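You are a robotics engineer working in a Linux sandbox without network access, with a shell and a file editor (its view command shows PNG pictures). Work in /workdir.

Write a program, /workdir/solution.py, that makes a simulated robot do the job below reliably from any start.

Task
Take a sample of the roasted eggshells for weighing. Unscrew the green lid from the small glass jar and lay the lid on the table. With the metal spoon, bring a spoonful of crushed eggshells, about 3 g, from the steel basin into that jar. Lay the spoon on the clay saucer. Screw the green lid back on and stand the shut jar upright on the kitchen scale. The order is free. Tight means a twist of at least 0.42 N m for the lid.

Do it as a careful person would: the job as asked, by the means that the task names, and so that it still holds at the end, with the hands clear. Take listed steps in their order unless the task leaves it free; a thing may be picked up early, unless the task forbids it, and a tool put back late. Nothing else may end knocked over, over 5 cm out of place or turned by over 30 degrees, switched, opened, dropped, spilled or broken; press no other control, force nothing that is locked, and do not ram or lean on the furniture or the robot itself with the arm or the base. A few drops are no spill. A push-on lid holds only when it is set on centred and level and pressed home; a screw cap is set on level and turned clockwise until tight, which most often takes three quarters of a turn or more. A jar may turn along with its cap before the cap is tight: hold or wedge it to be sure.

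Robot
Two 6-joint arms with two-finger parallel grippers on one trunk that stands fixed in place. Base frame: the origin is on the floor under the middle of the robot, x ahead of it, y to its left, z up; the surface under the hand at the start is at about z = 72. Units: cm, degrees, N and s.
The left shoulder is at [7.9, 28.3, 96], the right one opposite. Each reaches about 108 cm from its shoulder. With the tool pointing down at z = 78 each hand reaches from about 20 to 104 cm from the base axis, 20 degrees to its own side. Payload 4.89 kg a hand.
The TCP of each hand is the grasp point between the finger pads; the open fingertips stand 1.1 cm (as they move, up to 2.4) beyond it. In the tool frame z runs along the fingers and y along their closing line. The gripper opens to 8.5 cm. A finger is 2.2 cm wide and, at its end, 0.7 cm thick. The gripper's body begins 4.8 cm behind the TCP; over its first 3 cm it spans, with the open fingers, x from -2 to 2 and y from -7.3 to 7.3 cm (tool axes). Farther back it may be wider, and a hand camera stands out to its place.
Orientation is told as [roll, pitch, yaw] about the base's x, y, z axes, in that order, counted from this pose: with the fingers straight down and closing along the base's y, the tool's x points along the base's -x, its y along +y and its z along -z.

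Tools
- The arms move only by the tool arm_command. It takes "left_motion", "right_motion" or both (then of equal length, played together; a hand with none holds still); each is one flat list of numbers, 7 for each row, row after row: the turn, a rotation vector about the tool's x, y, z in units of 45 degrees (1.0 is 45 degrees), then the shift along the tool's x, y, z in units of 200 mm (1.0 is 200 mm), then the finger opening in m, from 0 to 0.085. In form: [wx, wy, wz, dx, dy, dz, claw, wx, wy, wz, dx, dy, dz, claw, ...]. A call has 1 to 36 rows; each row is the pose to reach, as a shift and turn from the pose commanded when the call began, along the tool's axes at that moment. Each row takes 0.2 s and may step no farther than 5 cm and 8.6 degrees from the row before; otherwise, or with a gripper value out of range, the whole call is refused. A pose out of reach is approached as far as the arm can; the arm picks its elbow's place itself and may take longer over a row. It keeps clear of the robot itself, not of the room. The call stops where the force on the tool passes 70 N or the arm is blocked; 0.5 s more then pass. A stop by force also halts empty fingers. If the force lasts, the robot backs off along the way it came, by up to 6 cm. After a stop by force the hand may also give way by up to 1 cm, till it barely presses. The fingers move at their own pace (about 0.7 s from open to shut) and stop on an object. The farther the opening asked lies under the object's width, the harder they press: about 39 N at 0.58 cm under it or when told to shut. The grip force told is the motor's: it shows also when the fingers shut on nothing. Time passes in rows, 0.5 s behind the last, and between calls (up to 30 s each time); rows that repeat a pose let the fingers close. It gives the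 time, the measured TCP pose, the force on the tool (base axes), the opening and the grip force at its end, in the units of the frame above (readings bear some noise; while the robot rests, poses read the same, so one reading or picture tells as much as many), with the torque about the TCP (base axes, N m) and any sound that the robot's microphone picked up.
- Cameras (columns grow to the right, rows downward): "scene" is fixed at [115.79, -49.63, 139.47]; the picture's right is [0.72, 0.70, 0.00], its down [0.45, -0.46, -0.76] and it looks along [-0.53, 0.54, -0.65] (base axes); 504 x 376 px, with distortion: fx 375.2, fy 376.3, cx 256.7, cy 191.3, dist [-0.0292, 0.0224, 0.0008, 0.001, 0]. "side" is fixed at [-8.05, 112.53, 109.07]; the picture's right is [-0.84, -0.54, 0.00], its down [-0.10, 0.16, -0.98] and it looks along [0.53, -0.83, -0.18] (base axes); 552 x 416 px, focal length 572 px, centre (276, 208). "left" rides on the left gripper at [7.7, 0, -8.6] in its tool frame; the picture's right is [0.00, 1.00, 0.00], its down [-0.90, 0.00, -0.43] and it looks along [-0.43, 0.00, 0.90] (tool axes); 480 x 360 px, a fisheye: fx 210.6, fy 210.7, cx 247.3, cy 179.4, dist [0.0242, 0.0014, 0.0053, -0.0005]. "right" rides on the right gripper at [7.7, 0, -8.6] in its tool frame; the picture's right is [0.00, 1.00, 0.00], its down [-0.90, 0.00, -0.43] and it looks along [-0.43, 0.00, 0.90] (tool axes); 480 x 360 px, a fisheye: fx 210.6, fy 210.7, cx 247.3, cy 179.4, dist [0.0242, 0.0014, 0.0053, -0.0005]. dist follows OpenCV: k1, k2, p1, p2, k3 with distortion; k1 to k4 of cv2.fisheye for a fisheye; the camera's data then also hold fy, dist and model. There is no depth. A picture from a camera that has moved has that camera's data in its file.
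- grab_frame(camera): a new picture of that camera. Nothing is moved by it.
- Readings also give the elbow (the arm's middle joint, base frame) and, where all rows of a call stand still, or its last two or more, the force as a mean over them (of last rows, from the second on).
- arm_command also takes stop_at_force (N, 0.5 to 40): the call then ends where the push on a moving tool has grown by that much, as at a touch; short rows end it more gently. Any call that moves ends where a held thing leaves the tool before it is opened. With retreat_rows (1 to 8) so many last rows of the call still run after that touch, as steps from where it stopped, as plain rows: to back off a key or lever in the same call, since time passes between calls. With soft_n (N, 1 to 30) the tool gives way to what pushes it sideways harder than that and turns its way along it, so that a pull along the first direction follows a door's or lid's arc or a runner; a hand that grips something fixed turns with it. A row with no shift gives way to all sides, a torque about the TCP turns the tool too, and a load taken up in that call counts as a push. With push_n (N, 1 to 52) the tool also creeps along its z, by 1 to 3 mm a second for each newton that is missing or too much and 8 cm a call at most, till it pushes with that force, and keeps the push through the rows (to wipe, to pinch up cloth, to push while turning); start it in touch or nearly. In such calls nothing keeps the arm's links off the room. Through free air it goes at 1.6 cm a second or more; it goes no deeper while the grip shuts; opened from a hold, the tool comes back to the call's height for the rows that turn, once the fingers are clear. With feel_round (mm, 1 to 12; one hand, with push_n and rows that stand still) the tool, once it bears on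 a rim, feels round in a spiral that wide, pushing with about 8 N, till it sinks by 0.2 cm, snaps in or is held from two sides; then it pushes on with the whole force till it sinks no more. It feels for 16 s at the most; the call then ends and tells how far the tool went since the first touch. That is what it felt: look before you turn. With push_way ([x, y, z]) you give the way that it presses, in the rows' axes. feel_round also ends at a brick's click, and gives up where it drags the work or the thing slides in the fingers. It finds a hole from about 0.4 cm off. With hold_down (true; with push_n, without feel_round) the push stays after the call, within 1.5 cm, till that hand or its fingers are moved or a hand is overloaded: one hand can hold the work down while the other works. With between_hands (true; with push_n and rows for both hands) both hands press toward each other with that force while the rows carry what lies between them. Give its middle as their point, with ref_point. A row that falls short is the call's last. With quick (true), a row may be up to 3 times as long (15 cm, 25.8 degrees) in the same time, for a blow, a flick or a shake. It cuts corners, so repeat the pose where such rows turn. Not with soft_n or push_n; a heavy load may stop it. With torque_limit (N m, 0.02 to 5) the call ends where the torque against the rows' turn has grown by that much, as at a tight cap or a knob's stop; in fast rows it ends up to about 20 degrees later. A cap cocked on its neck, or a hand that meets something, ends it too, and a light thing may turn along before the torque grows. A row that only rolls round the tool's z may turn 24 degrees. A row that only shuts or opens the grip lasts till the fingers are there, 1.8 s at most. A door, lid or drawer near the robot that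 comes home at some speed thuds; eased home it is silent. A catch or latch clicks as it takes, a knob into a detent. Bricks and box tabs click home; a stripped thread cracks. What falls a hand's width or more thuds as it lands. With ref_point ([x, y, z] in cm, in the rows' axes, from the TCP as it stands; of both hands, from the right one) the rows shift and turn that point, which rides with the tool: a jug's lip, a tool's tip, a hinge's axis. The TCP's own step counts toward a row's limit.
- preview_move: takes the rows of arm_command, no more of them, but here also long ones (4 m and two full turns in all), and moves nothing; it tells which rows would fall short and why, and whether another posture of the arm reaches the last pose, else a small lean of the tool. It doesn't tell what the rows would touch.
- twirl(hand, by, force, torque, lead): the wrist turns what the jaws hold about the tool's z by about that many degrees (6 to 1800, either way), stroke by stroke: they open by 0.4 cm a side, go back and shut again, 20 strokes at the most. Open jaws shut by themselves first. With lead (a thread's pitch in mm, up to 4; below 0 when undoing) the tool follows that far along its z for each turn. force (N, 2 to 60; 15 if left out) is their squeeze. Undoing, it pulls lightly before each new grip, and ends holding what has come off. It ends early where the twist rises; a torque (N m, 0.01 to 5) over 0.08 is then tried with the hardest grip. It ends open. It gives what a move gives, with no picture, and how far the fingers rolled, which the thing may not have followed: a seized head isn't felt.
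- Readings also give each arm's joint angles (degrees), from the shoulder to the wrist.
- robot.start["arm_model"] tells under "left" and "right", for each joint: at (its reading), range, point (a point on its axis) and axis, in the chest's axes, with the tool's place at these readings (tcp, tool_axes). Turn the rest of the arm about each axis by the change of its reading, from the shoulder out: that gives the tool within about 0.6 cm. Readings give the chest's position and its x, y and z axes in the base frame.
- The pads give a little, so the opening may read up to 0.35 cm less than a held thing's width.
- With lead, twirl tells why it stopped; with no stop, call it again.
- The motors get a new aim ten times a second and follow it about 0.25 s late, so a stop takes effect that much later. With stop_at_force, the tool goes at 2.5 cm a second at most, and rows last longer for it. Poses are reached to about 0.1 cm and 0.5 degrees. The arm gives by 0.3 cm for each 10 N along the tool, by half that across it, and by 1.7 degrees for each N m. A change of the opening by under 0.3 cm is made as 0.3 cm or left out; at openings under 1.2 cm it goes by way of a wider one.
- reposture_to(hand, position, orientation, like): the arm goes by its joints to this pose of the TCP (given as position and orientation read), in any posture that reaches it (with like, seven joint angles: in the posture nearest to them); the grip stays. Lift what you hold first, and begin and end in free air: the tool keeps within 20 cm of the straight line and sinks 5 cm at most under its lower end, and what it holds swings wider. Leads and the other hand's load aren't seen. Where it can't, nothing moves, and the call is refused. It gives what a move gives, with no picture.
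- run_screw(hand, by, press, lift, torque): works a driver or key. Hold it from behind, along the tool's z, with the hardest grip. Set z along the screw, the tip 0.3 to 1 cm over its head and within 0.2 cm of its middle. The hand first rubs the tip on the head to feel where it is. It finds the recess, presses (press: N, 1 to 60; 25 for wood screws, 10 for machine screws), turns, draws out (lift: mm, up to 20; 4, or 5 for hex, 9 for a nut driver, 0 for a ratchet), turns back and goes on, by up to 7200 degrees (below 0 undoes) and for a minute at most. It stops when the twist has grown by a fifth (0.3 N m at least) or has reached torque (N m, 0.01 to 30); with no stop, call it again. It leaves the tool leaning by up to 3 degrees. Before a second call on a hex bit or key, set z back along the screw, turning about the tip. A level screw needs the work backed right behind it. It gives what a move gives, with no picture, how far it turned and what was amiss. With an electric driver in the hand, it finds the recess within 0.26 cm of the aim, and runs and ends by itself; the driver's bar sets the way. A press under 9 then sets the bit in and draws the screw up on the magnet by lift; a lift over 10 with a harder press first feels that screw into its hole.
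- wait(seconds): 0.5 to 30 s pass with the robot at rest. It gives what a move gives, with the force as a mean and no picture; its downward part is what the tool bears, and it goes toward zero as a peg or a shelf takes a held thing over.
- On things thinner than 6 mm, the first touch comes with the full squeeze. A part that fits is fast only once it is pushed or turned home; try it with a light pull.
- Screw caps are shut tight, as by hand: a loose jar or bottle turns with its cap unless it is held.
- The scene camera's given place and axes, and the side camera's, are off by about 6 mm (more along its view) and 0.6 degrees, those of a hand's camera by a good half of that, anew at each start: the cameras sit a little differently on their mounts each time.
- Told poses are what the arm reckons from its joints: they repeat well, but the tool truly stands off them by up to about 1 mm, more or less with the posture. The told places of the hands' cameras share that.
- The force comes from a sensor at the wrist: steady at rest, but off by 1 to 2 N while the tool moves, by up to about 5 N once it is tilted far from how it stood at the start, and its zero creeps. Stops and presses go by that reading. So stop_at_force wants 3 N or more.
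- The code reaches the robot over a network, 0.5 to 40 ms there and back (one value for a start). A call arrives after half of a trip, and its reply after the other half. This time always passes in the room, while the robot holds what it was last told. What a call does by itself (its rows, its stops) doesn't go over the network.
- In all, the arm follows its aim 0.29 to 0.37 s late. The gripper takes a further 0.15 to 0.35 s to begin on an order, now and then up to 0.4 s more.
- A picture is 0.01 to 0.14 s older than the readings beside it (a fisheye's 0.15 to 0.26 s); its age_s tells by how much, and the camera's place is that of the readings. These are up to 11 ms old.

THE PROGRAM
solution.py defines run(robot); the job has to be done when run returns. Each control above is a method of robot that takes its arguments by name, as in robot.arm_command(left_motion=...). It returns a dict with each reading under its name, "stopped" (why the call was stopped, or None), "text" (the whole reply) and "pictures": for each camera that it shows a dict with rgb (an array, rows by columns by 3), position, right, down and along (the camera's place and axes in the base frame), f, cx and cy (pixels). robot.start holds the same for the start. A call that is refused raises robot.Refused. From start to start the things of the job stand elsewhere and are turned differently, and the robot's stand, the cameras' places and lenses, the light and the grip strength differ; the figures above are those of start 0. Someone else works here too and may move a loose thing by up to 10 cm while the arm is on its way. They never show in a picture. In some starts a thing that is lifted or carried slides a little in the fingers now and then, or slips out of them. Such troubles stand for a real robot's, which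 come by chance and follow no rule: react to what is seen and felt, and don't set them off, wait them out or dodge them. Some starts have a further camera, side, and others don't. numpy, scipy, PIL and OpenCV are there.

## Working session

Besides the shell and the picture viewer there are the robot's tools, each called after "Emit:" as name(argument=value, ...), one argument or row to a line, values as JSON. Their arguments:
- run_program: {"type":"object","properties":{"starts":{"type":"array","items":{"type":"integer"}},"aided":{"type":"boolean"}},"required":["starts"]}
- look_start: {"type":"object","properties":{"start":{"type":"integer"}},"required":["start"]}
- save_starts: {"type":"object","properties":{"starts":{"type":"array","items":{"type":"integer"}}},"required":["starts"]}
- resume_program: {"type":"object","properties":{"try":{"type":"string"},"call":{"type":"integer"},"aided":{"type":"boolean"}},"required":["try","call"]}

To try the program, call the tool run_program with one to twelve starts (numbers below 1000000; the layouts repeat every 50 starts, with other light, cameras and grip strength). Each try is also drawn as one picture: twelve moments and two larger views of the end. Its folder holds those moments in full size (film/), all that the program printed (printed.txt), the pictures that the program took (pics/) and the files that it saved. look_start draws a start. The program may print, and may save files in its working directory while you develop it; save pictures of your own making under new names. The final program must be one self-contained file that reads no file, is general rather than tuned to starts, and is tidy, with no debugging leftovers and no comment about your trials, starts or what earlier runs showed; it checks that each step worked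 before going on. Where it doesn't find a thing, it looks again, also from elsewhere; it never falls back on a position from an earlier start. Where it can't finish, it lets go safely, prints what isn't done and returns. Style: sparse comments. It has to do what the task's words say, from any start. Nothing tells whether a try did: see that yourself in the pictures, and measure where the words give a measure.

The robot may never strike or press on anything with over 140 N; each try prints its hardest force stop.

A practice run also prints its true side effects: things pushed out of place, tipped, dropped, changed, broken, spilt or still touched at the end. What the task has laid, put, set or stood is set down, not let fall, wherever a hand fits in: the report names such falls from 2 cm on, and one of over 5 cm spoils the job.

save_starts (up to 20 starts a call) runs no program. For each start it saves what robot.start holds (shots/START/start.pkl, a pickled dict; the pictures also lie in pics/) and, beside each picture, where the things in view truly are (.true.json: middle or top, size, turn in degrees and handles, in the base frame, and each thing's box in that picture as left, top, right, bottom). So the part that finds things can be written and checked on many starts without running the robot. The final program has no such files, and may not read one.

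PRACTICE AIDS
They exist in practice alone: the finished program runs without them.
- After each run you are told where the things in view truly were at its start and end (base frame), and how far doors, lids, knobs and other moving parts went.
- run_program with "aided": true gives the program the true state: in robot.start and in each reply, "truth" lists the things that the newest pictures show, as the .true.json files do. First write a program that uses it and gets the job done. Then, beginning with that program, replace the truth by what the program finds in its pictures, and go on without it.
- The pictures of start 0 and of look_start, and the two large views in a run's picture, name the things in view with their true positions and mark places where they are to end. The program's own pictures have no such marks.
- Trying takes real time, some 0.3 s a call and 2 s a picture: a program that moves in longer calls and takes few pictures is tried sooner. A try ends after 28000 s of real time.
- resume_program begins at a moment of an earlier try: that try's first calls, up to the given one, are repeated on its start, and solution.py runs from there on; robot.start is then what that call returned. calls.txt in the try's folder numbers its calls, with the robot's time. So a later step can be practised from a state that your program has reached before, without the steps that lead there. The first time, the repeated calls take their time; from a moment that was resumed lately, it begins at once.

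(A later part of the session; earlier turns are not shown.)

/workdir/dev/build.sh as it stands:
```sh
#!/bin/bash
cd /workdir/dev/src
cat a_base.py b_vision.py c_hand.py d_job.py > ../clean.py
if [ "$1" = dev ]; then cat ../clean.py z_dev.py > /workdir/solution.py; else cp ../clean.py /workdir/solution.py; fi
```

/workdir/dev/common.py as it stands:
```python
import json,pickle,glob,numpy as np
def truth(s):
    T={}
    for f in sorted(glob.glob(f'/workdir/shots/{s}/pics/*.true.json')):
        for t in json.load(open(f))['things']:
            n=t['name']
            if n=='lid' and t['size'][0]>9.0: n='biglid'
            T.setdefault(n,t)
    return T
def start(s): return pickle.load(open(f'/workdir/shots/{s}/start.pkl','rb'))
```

```bash
cd /workdir/dev; sed -n 1,330p src/d_job.py
```

```text
# ---------------------------------------------------------------- the job

# Where each hand looks from: x, y, z and pitch.
LOOKOUTS = {
    'left': [(66, 28, 102, 5), (52, 32, 98, 20), (54, 8, 98, 20), (48, 48, 98, 20), (66, 8, 102, 15),
             (42, 18, 96, 15), (52, -14, 100, 20)],
    'right': [(64, -28, 100, 12), (52, -24, 100, 20), (74, -34, 102, 15), (54, -42, 100, 20), (56, -4, 100, 15)],
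}
RIGHT_ASIDE = vec(48, -68, 102)
STEADY_YAW, STEADY_PITCH = 90.0, -60.0
STROKE_FROM, STROKE_TO = -135.0, -45.0
STROKE_RISE = 0.1
THREAD_DEPTH = 0.35


def right_hand_span(jar, length=25):
    """The room that the right hand takes up when it steadies the jar."""
    return [jar, jar - length * way(STEADY_YAW)]


class Job:
    def __init__(self, robot):
        self.robot = robot
        self.left, self.right = Hand(robot, 'left'), Hand(robot, 'right')
        self.shoulder = at(robot.start['arm_model']['left']['point'][0], 0)
        self.basin = self.pan = self.saucer = self.spoon = self.jar = self.lid = None
        self.steadied = False
        self.lid_turn = 0.0
        self.spoon_offset, self.spoon_lean, self.spoon_turn = np.zeros(3), 0.0, 180
        self.spoon_laden = False
        self.skim_depth, self.scoops = 1.1, 0

    # ------------------------------------------------------------ finding things

    def search(self, hand, shape, name, height, near):
        """Looks from one place after another, the nearest first, till the thing is plainly seen."""
        best, reach = None, 22 if shape is SPOON else 32
        far_edge = np.inf if self.basin is None else self.basin[0] - 2
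        for post in sorted(LOOKOUTS[hand.name], key=lambda post: apart(post, near)):
            over_other_arm = self.steadied and post[1] < self.jar[1] - 10
            if over_other_arm or not hand.reaches(hand.goal(post[:3], 0, post[3])):
                continue
            hand.travel(post[:3], 0, post[3], height=96)
            view = hand.look()
            seen = find(view, shape, vec(min(view.position[0], far_edge - reach), view.position[1], height), reach)
            if seen and (best is None or seen.score > best.score):
                best = seen
            if best and best.score > shape.least + 0.07:
                break
        if best is None:
            raise Setback(f'the {name} is not to be seen')
        return best

    def right_hand_aside(self):
        if apart(self.right.aim, RIGHT_ASIDE) > 1:
            self.right.travel(RIGHT_ASIDE, 0, 0, height=98)

    def find_pan(self):
        scale = self.search(self.right, SCALE, 'scale', TABLE, LOOKOUTS['right'][0])
        self.pan = scale.place + 1.8 * way(scale.yaw)  # the display takes up the near end

    def survey(self):
        self.find_pan()
        self.saucer = self.search(self.right, SAUCER, 'saucer', TABLE, self.right.aim).place
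        self.right_hand_aside()
        self.basin = self.search(self.left, BASIN, 'basin', TABLE, LOOKOUTS['left'][0]).place
        self.jar = self.search(self.left, LID, 'jar', JAR_TOP, LOOKOUTS['left'][2]).place

    def calibrate(self, hand, lid):
        """The lid must come out at one place however the wrist is turned: that gives the camera's offset."""
        sides, points, yaw = [], [], hand.aim[3]
        for turn in (45, -45, 0):
            hand.spin(yaw + turn)
            seen = find(hand.look(), LID, lid, 2.5)
            if seen is None:
                return
            sides.append(np.hstack([np.eye(3, 2), -tool_axes(hand.pose)]))
            points.append(seen.fitted - lid[2] * UP)
        solution, misfit = np.linalg.lstsq(np.vstack(sides), np.concatenate(points), rcond=None)[:2]
        if misfit.sum() < 0.1:
            hand.camera_shift = solution[2:]

    def hover_over_lid(self, hand, place, yaw_for=lambda place: 0.0):
        """Brings the open hand over the lid, wherever that now is; returns the middle of its top."""
        for _ in range(7):
            hand.travel(place + 4.5 * UP, yaw_for(place), 0)
            seen = find(hand.look(), LID, place, 12)
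            if seen is None:
                seen = self.search(hand, LID, 'lid', place[2], place)
            elif hand.camera_shift is None and apart(seen.place, place) < 1.5:
                self.calibrate(hand, seen.place)
            elif apart(seen.place, place) < 0.8:
                return seen.place
            place = seen.place
        raise Setback('the lid could not be located')

    # ------------------------------------------------------------ the jar

    def work_place(self):
        """Beside the basin, with room behind the jar for the right hand."""
        places = [at(self.basin, JAR_TOP) - 25.2 * way(angle) for angle in (31, 22, 12, 2)]
        return max(places, key=lambda place: min(11, gap_between(self.saucer, right_hand_span(place, 17))))

    def clear_work_place(self):
        self.jar = self.hover_over_lid(self.left, self.jar)
        self.spoon = self.search(self.left, SPOON, 'spoon', TABLE, LOOKOUTS['left'][1])
        in_the_way = gap_between(self.spoon_span(), right_hand_span(self.work_place())) < 18
        if in_the_way or self.spoon_stance(SPOON_LEAN) is None:
            self.shift_spoon()

    def carry_jar(self, hand, goal, by=()):
        for _ in range(3):
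            self.jar = self.hover_over_lid(hand, self.jar)
            if apart(self.jar, goal) < 1.2:
                return
            hand.move(self.jar + 3 * UP)
            hand.move(self.jar + 0.1 * UP, stop_at_force=5)
            hand.grasp('jar', LID_WIDTHS)
            stops = [at(place, JAR_TOP + 3.8) for place in (self.jar, *by, goal)] + [goal + 1.2 * UP]
            hand.follow(through([hand.aim, *map(hand.goal, stops)], step=2.0))
            if hand.touch(goal[2] + 0.1, force=4) > 1:
                raise Setback('something is under the jar')
            hand.release()
            self.jar = goal
        raise Setback('the jar does not stay where it is put')

    def steady_jar(self):
        self.carry_jar(self.left, self.work_place())
        self.left.move(self.jar + 9 * UP, -90)
        right, jar = self.right, self.jar

        def behind(distance, z=TABLE + 5.5):
            return at(jar, z) - distance * way(STEADY_YAW)

        def check_jar(slack):
            seen = find(self.left.look(), LID, jar, 12)
            if seen is None or apart(seen.place, jar) > slack:
                raise Setback('the jar has moved')
            self.jar = seen.place

        right.travel(behind(12, 94), STEADY_YAW, STEADY_PITCH)
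        self.steadied = True
        try:
            right.move(behind(5, TABLE + 10))
            check_jar(0.5)
            right.move(behind(4), stop_at_force=5)
            check_jar(0.5)
            # The jar is almost as wide as the open fingers: a light pinch with their tips centres it first.
            right.move(behind(2.4), step=0.5, stop_at_force=5)
            right.grip(7.9)
            right.grip(OPEN)
            right.move(behind(1.0), step=0.4, stop_at_force=6)
            right.grasp('side of the jar', JAR_WIDTHS)
            check_jar(0.9)
        except Setback:
            self.let_go_of_jar()
            self.saucer = self.search(right, SAUCER, 'saucer', TABLE, LOOKOUTS['right'][1]).place
            raise

    def check_hold(self):
        if self.left.reading['right_width'] < JAR_WIDTHS[0] - 0.5:
            raise Setback('the right hand has lost the jar')

    def let_go_of_jar(self):
        if self.steadied:
            right, back = self.right, -way(STEADY_YAW)
            right.release()
            right.aim = right.pose
            right.play(line(right.aim, right.goal(right.aim[:3] + 3.5 * back), 0.6))
            right.rise(TABLE + 10)
            right.play(line(right.aim, right.goal(at(right.aim, 94) + 8 * back)))
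            self.steadied = False

    def weigh_jar(self):
        self.left.travel(at(self.basin + vec(-30, 15, 0), 98), -90, 0)
        self.let_go_of_jar()
        self.find_pan()
        try:
            self.carry_jar(self.right, at(self.pan, JAR_TOP + SCALE_HEIGHT), [vec(self.basin[0] - 21, self.pan[1])])
        except Setback:
            self.jar = at(self.right.aim, JAR_TOP + SCALE_HEIGHT * (apart(self.right.aim, self.pan) < 11))
            raise
        self.find_pan()
        if apart(self.jar, self.pan) > 3:
            raise Setback('the jar is not in the middle of the pan')

    # ------------------------------------------------------------ the lid

    def grip_top(self, yaw, above):
        """Shuts the fingers on the lid or the bare neck; returns the force read while they were still free."""
        left, across = self.left, way(yaw + 90)
        self.check_hold()
        left.spin(yaw)
        left.move(self.jar + above * UP, pitch=0, step=1, stop_at_force=5)
        slack = left.rest()
        left.grasp('top of the jar', NECK_OR_LID_WIDTHS)
        # The push along the closing line leads the hand to the jar's axis.
        for _ in range(4):
            push = (left.rest() - slack) @ across
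            self.jar = self.jar + ((left.pose[:3] - self.jar) @ across + 0.03 * push) * across
            if abs(push) < 1.5:
                break
            left.move(at(self.jar, left.aim[2]))
        return slack

    def lift_lid(self, slack):
        """Pulls lightly on the held lid and lifts it off, unless the thread holds it."""
        left = self.left
        grip = left.aim[:3]
        for pull in (0.4, 0.8):
            left.move(grip + pull * UP, step=0.2)
            if left.rest()[2] < slack[2] - 4:
                left.load = 'top of the jar'
                left.move(grip)
                return False
        left.load = 'lid'
        left.move(at(grip, JAR_TOP + 2.5), step=0.5, stop_at_force=8)
        return True

    def lid_yaw(self, place):
        """The camera points away from the jar and the right hand."""
        return bearing(vec(self.jar[0] - place[0], min(0, self.jar[1] - place[1])))

    def lay_lid(self):
        def room(place):
            return min(10, gap_between(place, self.spoon_span()), apart(place, self.saucer) - 6)

        left = self.left
        self.lid = max((at(self.jar + vec(-17, y, 0), TABLE + LID_HEIGHT) for y in (0, -6, 6, -12, 12, 18)), key=room)
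        left.travel(self.lid + 1.8 * UP, self.lid_yaw(self.lid), 0, height=JAR_TOP + 2.5)
        left.touch(self.lid[2] + 0.1)
        left.release()

    def take_lid(self):
        left = self.left
        self.lid = self.hover_over_lid(left, self.lid, self.lid_yaw)
        cramped = gap_between(self.lid, right_hand_span(self.jar)) < 15.5
        left.move(self.lid + 3 * UP, left.aim[3] + (0 if cramped else 45))
        left.move(self.lid + 0.3 * UP, stop_at_force=5)
        left.grasp('lid', LID_WIDTHS)
        if cramped:
            raise Setback('the lid must lie farther from the right hand')
        # Gripped one way and then the other, the lid comes to the middle of the hand.
        left.release()
        left.spin(left.aim[3] - 90)
        left.grasp('lid', LID_WIDTHS)

    def open_jar(self):
        left = self.left
        left.travel(self.jar + 3 * UP, STROKE_TO, 0)
        self.grip_top(STROKE_TO, 0.1)
        left.release()
        for stroke in range(8):
            slack = self.grip_top(STROKE_FROM, 0.1 + STROKE_RISE * stroke)
            if left.read('width') < LID_WIDTHS[0]:
                left.release()
                self.lid = self.search(left, LID, 'lid', TABLE + LID_HEIGHT, self.jar).place
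                break
            left.play(line(left.aim, left.goal(left.aim[:3] + STROKE_RISE * UP, STROKE_TO)),
                      torque_limit=0.3 if stroke > 1 else 2.0)
            if self.lift_lid(slack):
                self.lay_lid()
                break
            left.release()
        else:
            raise Setback('the lid does not come off')
        self.lid = self.hover_over_lid(left, self.lid, self.lid_yaw)

    def set_lid_on(self):
        left = self.left
        self.take_lid()
        seated = left.pose[2] - self.lid[2] + JAR_TOP + THREAD_DEPTH
        left.travel(at(self.jar, seated + 1.4), STROKE_TO, 0, height=JAR_TOP + 3.5)
        slack = left.rest()
        if left.touch(seated, force=3.5, step=0.1) > 0.25:
            left.press([left.aim] * 3, feel_round=6)
        left.press([left.aim] * 3 + line(left.aim, left.goal(yaw=STROKE_FROM)))
        if self.lift_lid(slack):
            raise Setback('the lid has not taken its thread')
        self.lid_turn = STROKE_TO - STROKE_FROM

    def screw_tight(self):
        left = self.left
        for _ in range(8):
            left.spin(STROKE_TO)
            slack, tight = left.read('wrist_torque')[2], False
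            self.grip_top(STROKE_TO, 0.35)
            stroke = line(left.aim, left.goal(left.aim[:3] - STROKE_RISE * UP, STROKE_FROM), turn=5)
            if left.play(stroke, torque_limit=0.35):
                for _ in range(8):
                    tight = left.read('wrist_torque')[2] - slack > TIGHT
                    left.move(yaw=left.aim[3] + (1 if tight else -3))
                    if tight:
                        break
            self.lid_turn += STROKE_TO - left.aim[3]
            left.release()
            if tight:
                return
        raise Setback('the lid does not get tight')

    def shut_jar(self):
        left = self.left
        left.travel(self.jar + 3 * UP, STROKE_FROM, 0)
        slack = self.grip_top(STROKE_FROM, 0.6)
        if left.read('width') < LID_WIDTHS[0]:
            left.release()
            self.grip_top(STROKE_TO, 0.6)
            left.release()
            self.set_lid_on()
        elif self.lift_lid(slack):
            raise Setback('the lid lay loose on the jar')
        left.release()
        self.screw_tight()
        left.move(self.jar + 4.5 * UP)
        seen = find(left.look(), LID, self.jar, 3)
        if self.lid_turn < 150 or seen is None or np.linalg.norm(seen.fitted - self.jar) > 0.8:
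            self.open_jar()
            raise Setback('the lid did not run home on its thread')

    # ------------------------------------------------------------ the spoon

    def spoon_span(self):
        return [self.spoon.place + side * SPOON_TIP[0] * way(self.spoon.yaw) for side in (-1, 1)]

    def left_yaw(self, yaw, place):
        """The same turn, counted within the range of the wrist."""
        return wrap(yaw, bearing(place - self.shoulder) + 15)

    def spoon_stance(self, lean):
        """A yaw at which the hand can reach the handle; a leaning hand needs its camera over the bowl."""
```

```bash
cd /workdir/dev; sed -n 331,630p src/d_job.py
```

```text
        for turn in (180, 0) if lean == 0 else (180,):
            yaw = self.left_yaw(self.spoon.yaw + turn, self.spoon.place)
            if self.left.reaches(self.left.goal(self.spoon.place + 2 * UP, yaw, lean)):
                return yaw
        return None

    def take_spoon(self, lean, forward=0.0):
        """Returns False if the handle is out of reach with that lean."""
        left, height = self.left, CRUISE
        for _ in range(8):
            yaw = self.spoon_stance(lean)
            if yaw is None:
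                return False
            left.travel(at(self.spoon.place, CRUISE), yaw, lean)
            if height < CRUISE:
                left.move(at(self.spoon.place, height), stop_at_force=6)
            seen = find(left.look(), SPOON, self.spoon.place, 12)
            there = seen and apart(seen.place, self.spoon.place) < 1.5 and abs(wrap(seen.yaw - self.spoon.yaw)) < 8
            self.spoon = seen or self.search(left, SPOON, 'spoon', TABLE, self.spoon.place)
            if there and height < CRUISE:
                break
            height = LOW if there else CRUISE
        else:
            raise Setback('the spoon could not be located')
        fingertips_down = TABLE + 2.35 + lean / 120
        left.claw = 0.0
        left.move(at(self.spoon.place + forward * way(self.spoon.yaw), TABLE + 5),
                  yaw + wrap(2 * (self.spoon.yaw - yaw)) / 2, step=0.3)
        # A spoon that lies askew would roll over in the grip: press its handle level first.
        left.touch(fingertips_down + 1.0 + 0.14 * forward)
        left.move(left.aim[:3] + 0.5 * UP, step=0.25)
        left.grip(2.4)
        if left.touch(fingertips_down) > 0.5:
            raise Setback('the fingers do not get down beside the handle')
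        left.move(left.aim[:3] + 0.15 * UP)
        left.grasp('spoon', HANDLE_WIDTHS)
        self.spoon_offset = (at(left.pose, TABLE) - forward * way(self.spoon.yaw) - left.pose[:3]) @ tool_axes(left.pose)
        self.spoon_lean, self.spoon_turn = lean, 180 * round((left.aim[3] - self.spoon.yaw) / 180)
        left.move(left.aim[:3] + 4 * UP, step=1.5)
        return True

    def spoon_pose(self, point, heading, dip, local=SPOON_TIP):
        """The hand's pose that brings a point of the held spoon, by default its tip, to a place."""
        pose = vec(0, 0, 0, self.left_yaw(heading + self.spoon_turn, point), self.spoon_lean - dip, 0)
        pose[:3] = point - turned([heading, dip, 0]) @ local - tool_axes(pose) @ self.spoon_offset
        return pose

    def lying_pose(self, place, heading):
        return self.spoon_pose(at(place, TABLE), heading, 0, np.zeros(3))

    def carry_spoon(self, pose, above):
        """Keeps low over the table where the way is free."""
        obstacles = [(self.basin, 22), ([self.basin + vec(0, y, 0) for y in (-60, 40)], 11),
                     (right_hand_span(self.jar) if self.steadied else self.jar, 11)]
        spans = [[step[:3] + end * way(step[3] - self.spoon_turn) for end in (-8, SPOON_TIP[0])]
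                 for step in line(self.left.aim, pose)]
        free = all(gap_between(span, thing) > margin for span in spans for thing, margin in obstacles)
        self.left.travel(pose[:3] + above * UP, *pose[3:5], height=LOW if free else CRUISE)

    def lay_spoon(self, pose):
        self.carry_spoon(pose, 2)
        self.left.touch(pose[2])
        self.left.release(2.4)
        self.left.move(self.left.aim[:3] + 4 * UP, step=1.5)
        self.left.claw = OPEN
        self.left.rise()

    def park_spoon(self):
        heading = 75.0
        others = [place for place in (self.jar, self.lid) if place is not None]

        def room(place):
            span = [place - 7 * way(heading), place + 13 * way(heading)]
            return min(11, *(gap_between(other, span) for other in others))

        place = max((at(self.work_place(), TABLE) + vec(-9, y, 0) for y in (23, 28, 33)), key=room)
        self.spoon = Sighting(place, heading, 0, place)
        self.lay_spoon(self.lying_pose(place, heading))

    def slide_spoon(self):
        """Close by the trunk the hand cannot stand over the handle: the open fingers sweep it farther out."""
        left, outward = self.left, wrap(2 * self.spoon.yaw + 180) / 2
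        behind = self.spoon.place + 1.5 * way(self.spoon.yaw) - 3.2 * way(outward)
        left.travel(at(behind, TABLE + 5), outward, SPOON_LEAN)
        left.move(at(behind, TABLE + 1.75), step=0.5, stop_at_force=4)
        left.play(line(left.aim, left.goal(left.aim[:3] + 13 * way(outward)), 0.5), stop_at_force=6)
        left.move(left.aim[:3] - 2 * way(outward))
        self.spoon = self.search(left, SPOON, 'spoon', TABLE, left.aim)

    def shift_spoon(self):
        if not self.take_spoon(0):
            self.slide_spoon()
            if not self.take_spoon(0):
                raise Setback('the spoon is out of reach')
        self.park_spoon()

    def take_spoon_leaning(self, forward=0.0):
        if not self.take_spoon(SPOON_LEAN, forward):
            self.shift_spoon()
            if not self.take_spoon(SPOON_LEAN, forward):
                raise Setback('the spoon is out of reach')

    def put_spoon_away(self):
        left, middle = self.left, vec(6.2, 0, 0)
        self.right_hand_aside()
        self.take_spoon_leaning(forward=2.0)

        def resting_pose():
            outward = bearing(self.saucer - self.shoulder)
            for turn in (45, 70, 30, 100, -30, -60):
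                pose = self.spoon_pose(at(self.saucer, TABLE + 1.3), outward + turn, 7, middle)
                if left.reaches(pose):
                    return pose
            raise Setback('the saucer is out of reach')

        self.carry_spoon(resting_pose(), 4)
        height = 11
        for _ in range(6):
            pose = resting_pose()
            left.travel(pose[:3] + height * UP, *pose[3:5])
            seen = find(left.look(), SAUCER, self.saucer, 13)
            if seen is None and height > 4:
                self.park_spoon()
                self.saucer = self.search(self.right, SAUCER, 'saucer', TABLE, self.saucer).place
                raise Setback('the saucer has moved')
            there = seen and apart(seen.place, self.saucer) < 1.5
            self.saucer = seen.place if seen else self.saucer
            if there and height == 4:
                break
            height = 4 if there else 11
        pose = resting_pose()
        self.lay_spoon(pose)
        self.spoon = (find(left.look(), SPOON, self.saucer + 1.7 * UP, 15)
                      or self.search(left, SPOON, 'spoon', TABLE, self.saucer))
        if apart(self.spoon.place + middle[0] * way(self.spoon.yaw), self.saucer) > 3:
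            raise Setback('the spoon is not on the saucer')

    # ------------------------------------------------------------ the sample

    def sweep(self, *stations, step=2.5):
        """Leads the spoon's tip through stations, each a place and the spoon's dip."""
        left = self.left
        dip = self.spoon_lean - left.aim[4]
        tip = left.aim[:3] + tool_axes(left.aim) @ self.spoon_offset + turned([SCOOP_HEADING, dip, 0]) @ SPOON_TIP
        path = through([vec(*place, dip) for place, dip in ((tip, dip), *stations)], step=step, turn=7)
        left.follow([self.spoon_pose(station[:3], SCOOP_HEADING, station[3]) for station in path])

    def over_heap(self, z=HEAP_TOP + 6.5):
        return at(self.basin, z) - 7 * way(SCOOP_HEADING - 15)

    def check_spoon(self):
        """Sees, against the white heap, how the spoon now sits in the fingers; returns the grams on it."""
        self.sweep((self.over_heap(), -12))
        view, hand = self.left.look(), self.left.pose
        expected = vec(*hand[:3] + tool_axes(hand) @ self.spoon_offset, hand[3] + 180, self.spoon_lean - hand[4], 0)
        pose = find_held_spoon(view, expected)
        if pose is None or self.left.read('width') < HANDLE_WIDTHS[0]:
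            raise Setback('the spoon has slipped')
        self.spoon_offset, self.spoon_lean = (pose[:3] - hand[:3]) @ tool_axes(hand), pose[4] + hand[4]
        if abs(self.spoon_lean - SPOON_LEAN) > 15:
            raise Setback('the spoon has turned in the fingers')
        return grams_on_spoon(view, pose)

    def scoop(self, depth):
        spot = self.basin - 7 * way(SCOOP_HEADING - (0, 45, -35)[self.scoops % 3])
        self.scoops += 1

        def sunk(ahead, by):
            place = spot + ahead * way(SCOOP_HEADING)
            return at(place, HEAP_TOP - HEAP_SLOPE * apart(place, self.basin) - by)

        self.spoon_laden = True
        self.sweep((sunk(-2.3, -3), 35))
        self.sweep((sunk(-1, depth), 35), (sunk(1, depth), 20), (sunk(1.5, -2), 5),
                   (self.over_heap(), -5), (self.over_heap(), -25), step=1.3)

    def tip_back(self):
        place = at(self.basin, HEAP_TOP - 3) - 11.5 * way(SCOOP_HEADING - 10)
        self.sweep((place + 3 * UP, 25))
        self.spoon_laden = False
        self.sweep((place, 60), *[(place, 76)] * 3, (self.over_heap(), 30))

    def measure_out(self, have):
        """Scoops till the spoon holds a good part of what the sample lacks, and no more."""
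        depth_per_gram, wanted = 0.13, SAMPLE - have
        self.check_spoon()
        for attempt in range(12):
            self.scoop(self.skim_depth + depth_per_gram * wanted)
            grams = self.check_spoon()
            self.skim_depth += 0.03 + 0.7 * depth_per_gram * np.clip(wanted - grams, -3, 3)
            if max(FLAKE / 2, wanted / (2 + attempt / 2)) < grams < MOST_SAMPLE - have:
                return
            if grams > FLAKE / 2:
                self.tip_back()
                self.check_spoon()
        raise Setback('no spoonful of the right size was got')

    def pour(self):
        def mouth(ahead, above):
            return self.jar + ahead * way(SCOOP_HEADING) + above * UP

        self.check_hold()
        self.sweep((self.over_heap(), 3), (mouth(5, 5), 3), (mouth(3, 2.5), 3), (mouth(2.2, 0.8), 15),
                   (mouth(1.6, -0.5), 28), (mouth(1.4, -2), 45), (mouth(1.2, -3), 60),
                   *[(mouth(0.3, -3.3), 92)] * 3, step=1.0)
        self.sweep((mouth(0.3, 4), 85), (mouth(3, 6), 20))

    def look_into_jar(self):
        """A hand that holds the spoon is rolled aside, so that the spoon hides nothing."""
        left, views = self.left, []
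        for aside in (-1.2, 1.2):
            pose = vec(0, 0, 0, self.left_yaw(SCOOP_HEADING + 180, self.jar), 25, 21 if left.load else 0)
            pose[:3] = self.jar + 17 * UP + aside * way(SCOOP_HEADING + 90) - tool_axes(pose) @ CAMERA
            left.follow(through(left.route(pose), step=3.0))
            views.append(left.look())
        grams = grams_in_jar(views, self.jar)
        if grams is None:
            raise Setback('the bottom of the jar is not to be seen')
        return grams

    def fill_jar(self):
        left = self.left
        have = self.look_into_jar() if self.scoops else 0.0
        for _ in range(5):
            if have >= LEAST_SAMPLE:
                return self.free_hands()
            if left.load is None:
                self.take_spoon_leaning()
                self.carry_spoon(self.lying_pose(self.jar + vec(-7, 18, 0), 60), 4)
            pose = self.spoon_pose(self.over_heap(), SCOOP_HEADING, 0)
            left.travel(pose[:3], *pose[3:5], height=CRUISE + 2)
            self.measure_out(have)
            self.pour()
            self.spoon_laden = False
            have = self.look_into_jar()
        raise Setback('too little has come into the jar')

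    # ------------------------------------------------------------ the whole

    def free_hands(self):
        """Sets down what a hand still carries and lifts it clear; the steadied jar stays held."""
        for hand in [self.left] if self.steadied else [self.left, self.right]:
            hand.rest()
            held = hand.load if hand.read('width') > 0.15 else None
            if held == 'spoon':
                if self.spoon_laden:
                    hand.rise(hand.aim[2] + 5)
                    self.sweep((self.over_heap(), 0))
                    self.tip_back()
                self.park_spoon()
            elif held == 'lid':
                self.lay_lid()
            elif held == 'jar':
                hand.touch(JAR_TOP + 0.1, force=4)
            if hand.claw < OPEN:
                hand.release(min(OPEN, hand.read('width') + 1.5))
            hand.rise()
            hand.release()
        if not self.steadied:
            self.right_hand_aside()

    def attempt(self, name, step, tries=7):
        for _ in range(tries):
            try:
                step()
                return True
            except (Setback, self.robot.Refused) as trouble:
                print(f'Trying to {name}: {trouble}.')
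            for _ in range(2):
                try:
                    self.free_hands()
                    break
                except (Setback, self.robot.Refused) as trouble:
                    print(f'Freeing the hands: {trouble}.')
        return False

    def run(self):
        steps = [('find the things', self.survey),
                 ('make room beside the basin', self.clear_work_place),
                 ('steady the jar', self.steady_jar),
                 ('take the lid off', self.open_jar),
                 ('spoon the sample into the jar', self.fill_jar),
                 ('screw the lid on', self.shut_jar),
                 ('stand the jar on the scale', self.weigh_jar),
                 ('lay the spoon on the saucer', self.put_spoon_away)]
        while steps and self.attempt(*steps[0]):
            steps.pop(0)
        self.left.rise(CRUISE + 6)
        self.let_go_of_jar()
        print('Not done: ' + '; '.join(name for name, _ in steps) + '.' if steps else 'Done.')


def run(robot):
    Job(robot).run()
```

```bash
cd /workdir/dev; cat src/b_vision.py; cat src/z_dev.py; cat sm; cat lg
```

```text
# ---------------------------------------------------------------- seeing

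# Half the outline of the open gripper in its camera, in focal lengths from the picture's centre.
GRIPPER = np.array([(0, .55), (.3, .57), (.35, .5), (.3, .25), (.33, .13), (.48, .16), (.6, .34),
                    (.8, .35), (1, .66), (1, 1), (0, 1)])

Cues = namedtuple('Cues', 'light warmth seen')
Shape = namedtuple('Shape', 'points normals edge turns cell least parts', defaults=[1])
Sighting = namedtuple('Sighting', 'place yaw score fitted')


class View:
    """A picture from a hand's fisheye camera."""

    def __init__(self, picture, shift=0.0):
        self.rgb = np.asarray(picture['rgb'], np.float32)
        self.position = np.asarray(picture['position'], float) + shift
        self.axes = np.array([picture[key] for key in ('right', 'down', 'along')], float)
        self.focal = vec(picture['f'], picture['fy'])
        self.centre = vec(picture['cx'], picture['cy'])
        self.lens = [*picture['dist'][3::-1], 1]
        seen = np.zeros(self.rgb.shape[:2], np.float32)
        cv2.circle(seen, self.centre.astype(int).tolist(), int(1.13 * self.focal[0]), 1, -1)
        for side in (-1, 1):
            cv2.fillPoly(seen, [np.int32(self.centre + GRIPPER * [side, 1] * self.focal)], 0)
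        smooth = cv2.GaussianBlur(self.rgb, (0, 0), 0.6) + 8
        self.cues = np.dstack([np.log(smooth.mean(2)), np.log(smooth[..., 0] / smooth[..., 1]), seen])

    def project(self, points):
        local = (points - self.position) @ self.axes.T
        radius = np.hypot(local[..., :1], local[..., 1:2]) + 1e-9
        angle = np.arctan2(radius, local[..., 2:])
        return self.centre + self.focal * local[..., :2] / radius * angle * np.polyval(self.lens, angle ** 2)

    def sample(self, image, points):
        where = np.moveaxis(self.project(points)[..., ::-1], -1, 0)
        return np.array([ndimage.map_coordinates(layer, where, order=1) for layer in np.moveaxis(image, -1, 0)])


def soft(value, scale):
    return value / (np.abs(value) + scale)


def ramp(value, low, high):
    return np.clip((value - low) / (high - low), 0, 1)


def spoon_edge(inner, outer, across):
    def contrast(side):
        darker = side.light - inner.light
        return np.maximum(np.maximum(darker, darker / 2) + 3 * (side.warmth - inner.warmth), -0.7)

    wood, glare = np.minimum(outer.warmth, across.warmth) / 0.1, np.minimum(outer.light, across.light) - 4.3
    return 1.2 * np.clip(np.maximum(wood, glare), 0.1, 1) * soft(np.minimum(contrast(outer), contrast(across)), 1.3)


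def steel_edge(inner, outer, across):
    grey = ramp(inner.warmth, 0.55, 0.35) * ramp(inner.warmth, -0.3, -0.15)
    contrast = soft(outer.warmth - inner.warmth, 0.08) + soft(np.abs(outer.light - inner.light), 0.3)
    return np.clip(outer.warmth / 0.12, 0.3, 1) * grey * contrast / 2


def dark_edge(inner, outer, across):
    change = outer.light - inner.light
    return soft(np.maximum(change, -change / 3) + 2 * np.maximum(outer.warmth - inner.warmth, 0), 0.8)


def green_edge(inner, outer, across):
    return ramp(inner.warmth, 0, -0.25) * soft(np.maximum(outer.warmth - inner.warmth, 0), 0.7)


def clay_edge(inner, outer, across):
    return np.clip(outer.warmth / 0.1, 0.3, 1) * soft(inner.warmth - outer.warmth, 0.15)


def circle(radius, height, count):
    normals = np.array([way(angle) for angle in np.arange(count) * 360 / count])
    return radius * normals + height * UP, normals


def rectangle(length, width, height):
    points, normals = [], []
    for angle, depth, side in zip(range(0, 360, 90), [length, width] * 2, [width, length] * 2):
        for along in np.linspace(2 - side / 2, side / 2 - 2, 10):
            points.append(at(way(angle) * depth / 2 + way(angle + 90) * along, height))
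            normals.append(way(angle))
    return np.array(points), np.array(normals)


def spoon_outline():
    """Handle, then bowl, as it lies; the origin is on the table under the place to grip."""
    handle = [(x, np.interp(x, [-6, -4, 0, 5.5], [.5, .55, .48, .29]), np.interp(x, [-6.4, 0, 5], [.2, .9, 1.6]))
              for x in np.linspace(-5.6, 5.4, 11)]
    bowl = [(9.45 - 3 * np.cos(a), 1.92 * np.sin(a) * (1 + 0.1 * np.cos(a)), SPOON_TIP[2])
            for a in np.radians(np.linspace(33, 173, 11))]
    sides = []
    for points in (np.array(handle), np.array(bowl)):
        normals = np.cross(UP, np.gradient(points, axis=0))
        normals /= np.linalg.norm(normals, axis=1, keepdims=True)
        sides += [np.stack([points, normals]) * [1, side, 1] for side in (-1, 1)]
    return np.concatenate(sides, axis=1)


SPOON = Shape(*spoon_outline(), spoon_edge, range(0, 360, 3), cell=0.25, least=0.21, parts=2)
HELD_SPOON = SPOON._replace(edge=dark_edge)
SCALE = Shape(*rectangle(22, 17, SCALE_HEIGHT), steel_edge, range(-90, 90, 3), cell=0.4, least=0.38)
BASIN = Shape(*circle(17.9, 10.0, 90), steel_edge, [0], cell=0.4, least=0.3)
SAUCER = Shape(*circle(7.45, 2.7, 48), clay_edge, [0], cell=0.35, least=0.28)
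LID = Shape(*circle(3.55, 0, 48), green_edge, [0], cell=0.3, least=0.3)


def probes(shape, gap):
    """For each point of the outline: just inside, just outside, and outside on the other side."""
    room = np.abs(shape.points[:, 1:2]) + np.abs(shape.normals[:, :1])
    outer = shape.points + gap * shape.normals
    return np.array([shape.points - np.minimum(gap, room) * shape.normals, outer, outer * [1, -1, 1]])


def match(view, shape, poses, gap):
    points = np.einsum('kij,spj->spki', turned(poses[:, 3:]), probes(shape, gap)) + poses[:, :3]
    inner, outer, across = (Cues(*cues) for cues in np.swapaxes(view.sample(view.cues, points), 0, 1))
    seen = (inner.seen * outer.seen).reshape(shape.parts, -1, len(poses))
    supports = (seen * shape.edge(inner, outer, across).reshape(seen.shape)).mean(1) / np.maximum(seen.mean(1), 0.75)
    return np.maximum(supports, 0).prod(0) ** (1 / shape.parts)


def refine(view, shape, pose, spread):
    """Cross-entropy search for the pose near the given one at which the outline fits best."""
    random = np.random.default_rng(0)
    finest = max(0.1, np.linalg.norm(view.position - pose[:3]) / 170)
    mean, scatter = np.zeros(6), np.eye(6)
    for gap in np.geomspace(max(0.4, finest), finest, 14):
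        tries = random.multivariate_normal(mean, scatter, 300)
        scores = match(view, shape, pose + tries * spread, gap) - 0.003 * (tries ** 2).sum(1)
        best = tries[np.argsort(scores)[-40:]]
        mean, scatter = best.mean(0), 0.9 * np.cov(best.T) + 0.2 * scatter
    return pose + mean * spread, scores.max()


def scan(view, shape, around, reach):
    """The best fit of the outline on a grid of places and turns round a point."""
    cell = shape.cell
    half, rim = int(reach / cell), int(np.hypot(*shape.points.T[:2]).max() / cell) + 3
    axis = np.arange(-half - rim, half + rim + 1) * cell
    grid = around + np.stack(np.broadcast_arrays(axis[:, None], axis, 0), -1)
    cues = view.sample(view.cues, grid + shape.points[:, 2].mean() * UP)
    places = grid[rim:-rim, rim:-rim]
    off_robot = places[..., 0] > 25

    def shifted(offset):
        i, j = rim + np.rint(offset[:2] / cell).astype(int)
        return Cues(*cues[:, i:i + 2 * half + 1, j:j + 2 * half + 1])

    def support(part):
        total = count = 0
        for points in part:
            inner, outer, across = map(shifted, points)
            seen = inner.seen * outer.seen
            total, count = total + seen * shape.edge(inner, outer, across), count + seen
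        return np.maximum(total, 0) / np.maximum(count, 0.75 * len(part))

    best, pose = 0, None
    parts = np.array_split(np.swapaxes(probes(shape, 1.5 * cell), 0, 1), shape.parts)
    for yaw in shape.turns:
        supports = [support(part @ turned([yaw, 0, 0]).T) for part in parts]
        scores = off_robot * np.prod(supports, axis=0) ** (1 / shape.parts)
        index = np.unravel_index(scores.argmax(), scores.shape)
        if scores[index] > best:
            best, pose = scores[index], vec(*places[index], yaw, 0, 0)
    return pose, best


def find(view, shape, around, reach):
    pose, score = scan(view, shape, around, reach)
    if score < shape.least:
        return None
    spread = vec(0.4, 0.4, 0.5, 0, 0, 0) if len(shape.turns) == 1 else vec(0.3, 0.3, 0, 2, 0, 0)
    pose, _ = refine(view, shape, pose, spread)
    ray = pose[:3] + shape.points[:, 2].mean() * UP - view.position
    return Sighting(pose[:3] + ray * (around[2] - pose[2]) / ray[2], pose[3], score, pose[:3])


def find_held_spoon(view, expected):
    """The spoon's pose near the expected one, or None; it may have slid and pivoted between the pads."""
    fits = [refine(view, HELD_SPOON, expected + vec(0, 0, 0, 0, pivot, 0), vec(0.4, 0.4, 0.05, 1.5, 4, 0))
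            for pivot in (0, -15, 15)]
    pose, score = max(fits, key=lambda fit: fit[1] - abs(fit[0][4] - expected[4]) / 200)
    return pose if score > HELD_SPOON.least else None


def patch(view, pose, middle, size, cell):
    """Local coordinates and colours of a square patch that lies level in a thing's frame."""
    x, y = np.meshgrid(*[np.arange(-size / 2, size / 2, cell)] * 2)
    points = pose[:3] + (middle + np.dstack([x, y, 0 * x])) @ turned(pose[3:]).T
    return x, y, view.sample(view.rgb, points)


def grams_on_spoon(view, pose):
    """Judged by the share of the dark bowl that the flakes and their mirror images cover."""
    x, y, colour = patch(view, pose, vec(9.45, 0, SPOON_TIP[2]), 8, 0.05)
    radius = np.hypot(x / 3, y / (1.92 * (1 - x / 30)))
    white = colour.min(0)
    cover = np.mean(white[radius < 0.93] > np.percentile(white[radius > 1.15], 90) / 2)
    return FLAKE * np.interp(cover, [0.09, 0.12, 0.3, 0.45, 0.65, 0.8, 0.9], [0, 1, 2.2, 3.9, 7.5, 10.3, 14])


def grams_in_jar(views, jar):
    """Flakes, lit or shaded, lack the green of the jar's bottom; unlike glare, they stay put from view to view."""
    lacks = []
    for view in views:
        x, y, colour = patch(view, vec(*at(jar, TABLE), 0, 0, 0), 1.0 * UP, 11, 0.08)
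        red, green, _ = ndimage.gaussian_filter(colour, (0, 2, 2))
        central = np.hypot(x, y) < 3
        tint = green - red * np.sqrt(0.85 * np.median(green[central]) / np.median(red[central]))
        tint /= np.percentile(tint[central], 65)
        regions = ndimage.label((tint > 0.5) & (green > 0.7 * np.median(green[central])))[0]
        bottom = regions == np.bincount(regions.ravel(), regions.ravel() > 0).argmax()
        middle, radius = cv2.minEnclosingCircle(np.float32([x[bottom], y[bottom]]).T)
        if 3.3 < radius < 4.7:
            lacks.append((np.hypot(x - middle[0], y - middle[1]) < radius - 0.35) * (1 - tint))
    if not lacks:
        return None
    lack, peaks = np.min(lacks, axis=0), []
    for _ in range(30):
        peak = lack.argmax()
        peaks.append(lack.flat[peak])
        lack[np.hypot(x - x.flat[peak], y - y.flat[peak]) < 0.7] = 0
    return FLAKE * sum(peak > max(0.5, 0.78 * peaks[2]) for peak in peaks)




# ======== development logging
import pickle, traceback, sys
np.set_printoptions(precision=2, suppress=True, linewidth=220)
import builtins
LOG = open('log.txt', 'w', buffering=1)
def print(*a):
    builtins.print(*a, file=LOG)
    if str(a[0]).startswith(('Try', 'Free', 'Not', 'Done', 'tail')): builtins.print(*a)
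class Spy:
    def __init__(s, robot): s.r = robot; s.start = robot.start; s.Refused = robot.Refused; s.n = 0; s.last = robot.start; s.truth = None
    def __getattr__(s, name):
        def call(**kw):
            r = getattr(s.r, name)(**kw); s.n += 1
            who = [f.name for f in traceback.extract_stack() if f.name in Job.__dict__ and f.name not in ('run','attempt')]
            tag = f'{s.n} ' + '>'.join(who[-2:])
            if name == 'grab_frame':
                d = dict(r['pictures'][kw['camera']]); h = getattr(JOB, kw['camera'])
                d.update(pose={'left': JOB.left.pose, 'right': JOB.right.pose}, truth=r.get('truth'), shift=h.camera_shift, hand=h.name, jar=JOB.jar, held=(JOB.spoon_offset, JOB.spoon_lean))
                s.truth = r.get('truth')
                if type(s.r).__name__ != 'Mock': pickle.dump(d, open(f'p{s.n:03d}_{who[-1] if who else "end"}.pkl', 'wb'))
                print(tag, 'PIC')
            elif name == 'preview_move':
                if 'fall short' in r['text']: print(tag, 'PREVIEW', r['text'][:140])
            else:
                s.last = r
                if name == 'arm_command':
                    h = 'left' if 'left_motion' in kw else 'right'
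                    x = [l[:170] for l in r['text'].split('\n') if not l.startswith(('left_', 'right_', 'time', 'chest', 'truth', 'left joints', 'right joints'))]
                    print(tag, 't', r['time'], h[0], r[h+'_position'], r[h+'_orientation'], 'F', r[h+'_contact_force'], 'Tz', r[h+'_wrist_torque'][2], 'w', r[h+'_width'], r[h+'_finger_force'], *(['!!', x] if x else []))
            return r
        return call
def _true(name):
    for t in SPY.truth or []:
        if t['name'] == name and not (name == 'lid' and t['size'][0] > 9): return t
_find, _gs, _gj, _held = find, grams_on_spoon, grams_in_jar, find_held_spoon
def find(view, shape, around, reach):
    s = _find(view, shape, around, reach)
    name = [n for k, n in ((LID, 'lid'), (SPOON, 'spoon'), (SCALE, 'kitchen scale'), (BASIN, 'steel basin'), (SAUCER, 'plant saucer')) if k.points is shape.points][0]
    t = _true(name); x = ''
    if t:
        c = vec(*t['centre']) - (3*way(t['yaw']) if name == 'spoon' else 0)
        x = f"TRUE {c} yaw {t['yaw']} tilt {t['tilt']}" + (f" ERR {(s.place-c)[:2]}" if s else '')
    print('    FIND', name, s and f'{s.place} yaw {s.yaw:.1f} score {s.score:.2f} z {s.fitted[2]:.2f}', x)
    return s
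def find_held_spoon(view, pose):
    r = _held(view, pose); t = _true('spoon'); t = t and (t['centre'], t['yaw'], t['tilt'])
    if r is None: print('    HELD none', t)
    else: print('    HELD', r, 'change', r-pose, 'score %.2f' % match(view, HELD_SPOON, r[None], .1)[0], 'mid', r[:3]+turned(r[3:])@vec(3,0,.9), t)
    return r
def grams_on_spoon(view, pose):
    g = _gs(view, pose); print('    FLAKES spoon %.2f skim %.2f scoop %d' % (g / FLAKE, JOB.skim_depth, JOB.scoops)); return g
def grams_in_jar(view, jar):
    g = _gj(view, jar); print('    FLAKES jar', g and g / FLAKE); return g
def run(robot):
    global JOB, SPY
    robot.start.setdefault('arm_model', {'left': {'point': [[6, 42, 0]]}, 'right': {'point': [[6, -42, 0]]}})
    SPY = Spy(robot); JOB = Job(SPY); JOB.run()
    try:
        JOB.left.travel(vec(50, 20, 100), -90, 0); JOB.left.look(); JOB.right.travel(at(JOB.pan - vec(9, 0, 0), 92), 0, 0, height=98); JOB.right.look()
    except Exception as e: print('tail', e)

#!/bin/bash
for d in /workdir/runs/$1_start*; do echo "== $(basename $d): $(awk '/^[0-9]+ .* t [0-9]/{n=$1} /FLAKES spoon/{printf "s%.1f(%.2f) ",$3,$5} /FLAKES jar/{printf "JAR=%s@%s ",$3,n} /^(Try|Free|Not|Done|tail)/{sub("Trying to ",""); printf "[%s %s] ",n,substr($0,1,'${2:-90}')}' $d/log.txt)"; done
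#!/bin/bash
# lg run_start [from] [to]
sed -E -e 's/ ?!! \["(left|right) joints allow[^"]*"\]//' -e 's/"(left|right) joints allow[^"]*", //' -e 's/"?stopped in row ([0-9]+) \([a-z ]+\): the force on the tool changed[^]]*/TOUCH/' -e "s/.stopped in row ([0-9]+) \([a-z ]+\): the torque grew[^]]*/TORQUE/" -e 's/, / /g' -e 's/ +/ /g' -e 's/^([0-9]+) [a-z_]+>/\1 /' /workdir/runs/$1/log.txt | awk -v a=${2:-0} -v b=${3:-99999} '/^[0-9]+ /{n=$1} n>=a && n<=b' | grep -v ' PIC$'
```

```bash
cd /workdir/dev; ./build.sh dev; time python mock.py 'range(4)' 0 2>&1 | tail -30
```

```text
0 t 342 calls 311 pics 43 ['Done.']
1 t 327 calls 305 pics 42 ['Done.']
2 t 453 calls 388 pics 57 ['Done.']
3 t 356 calls 320 pics 45 ['Done.']
real	0m2.317s
user	0m2.086s
sys	0m0.333s
```

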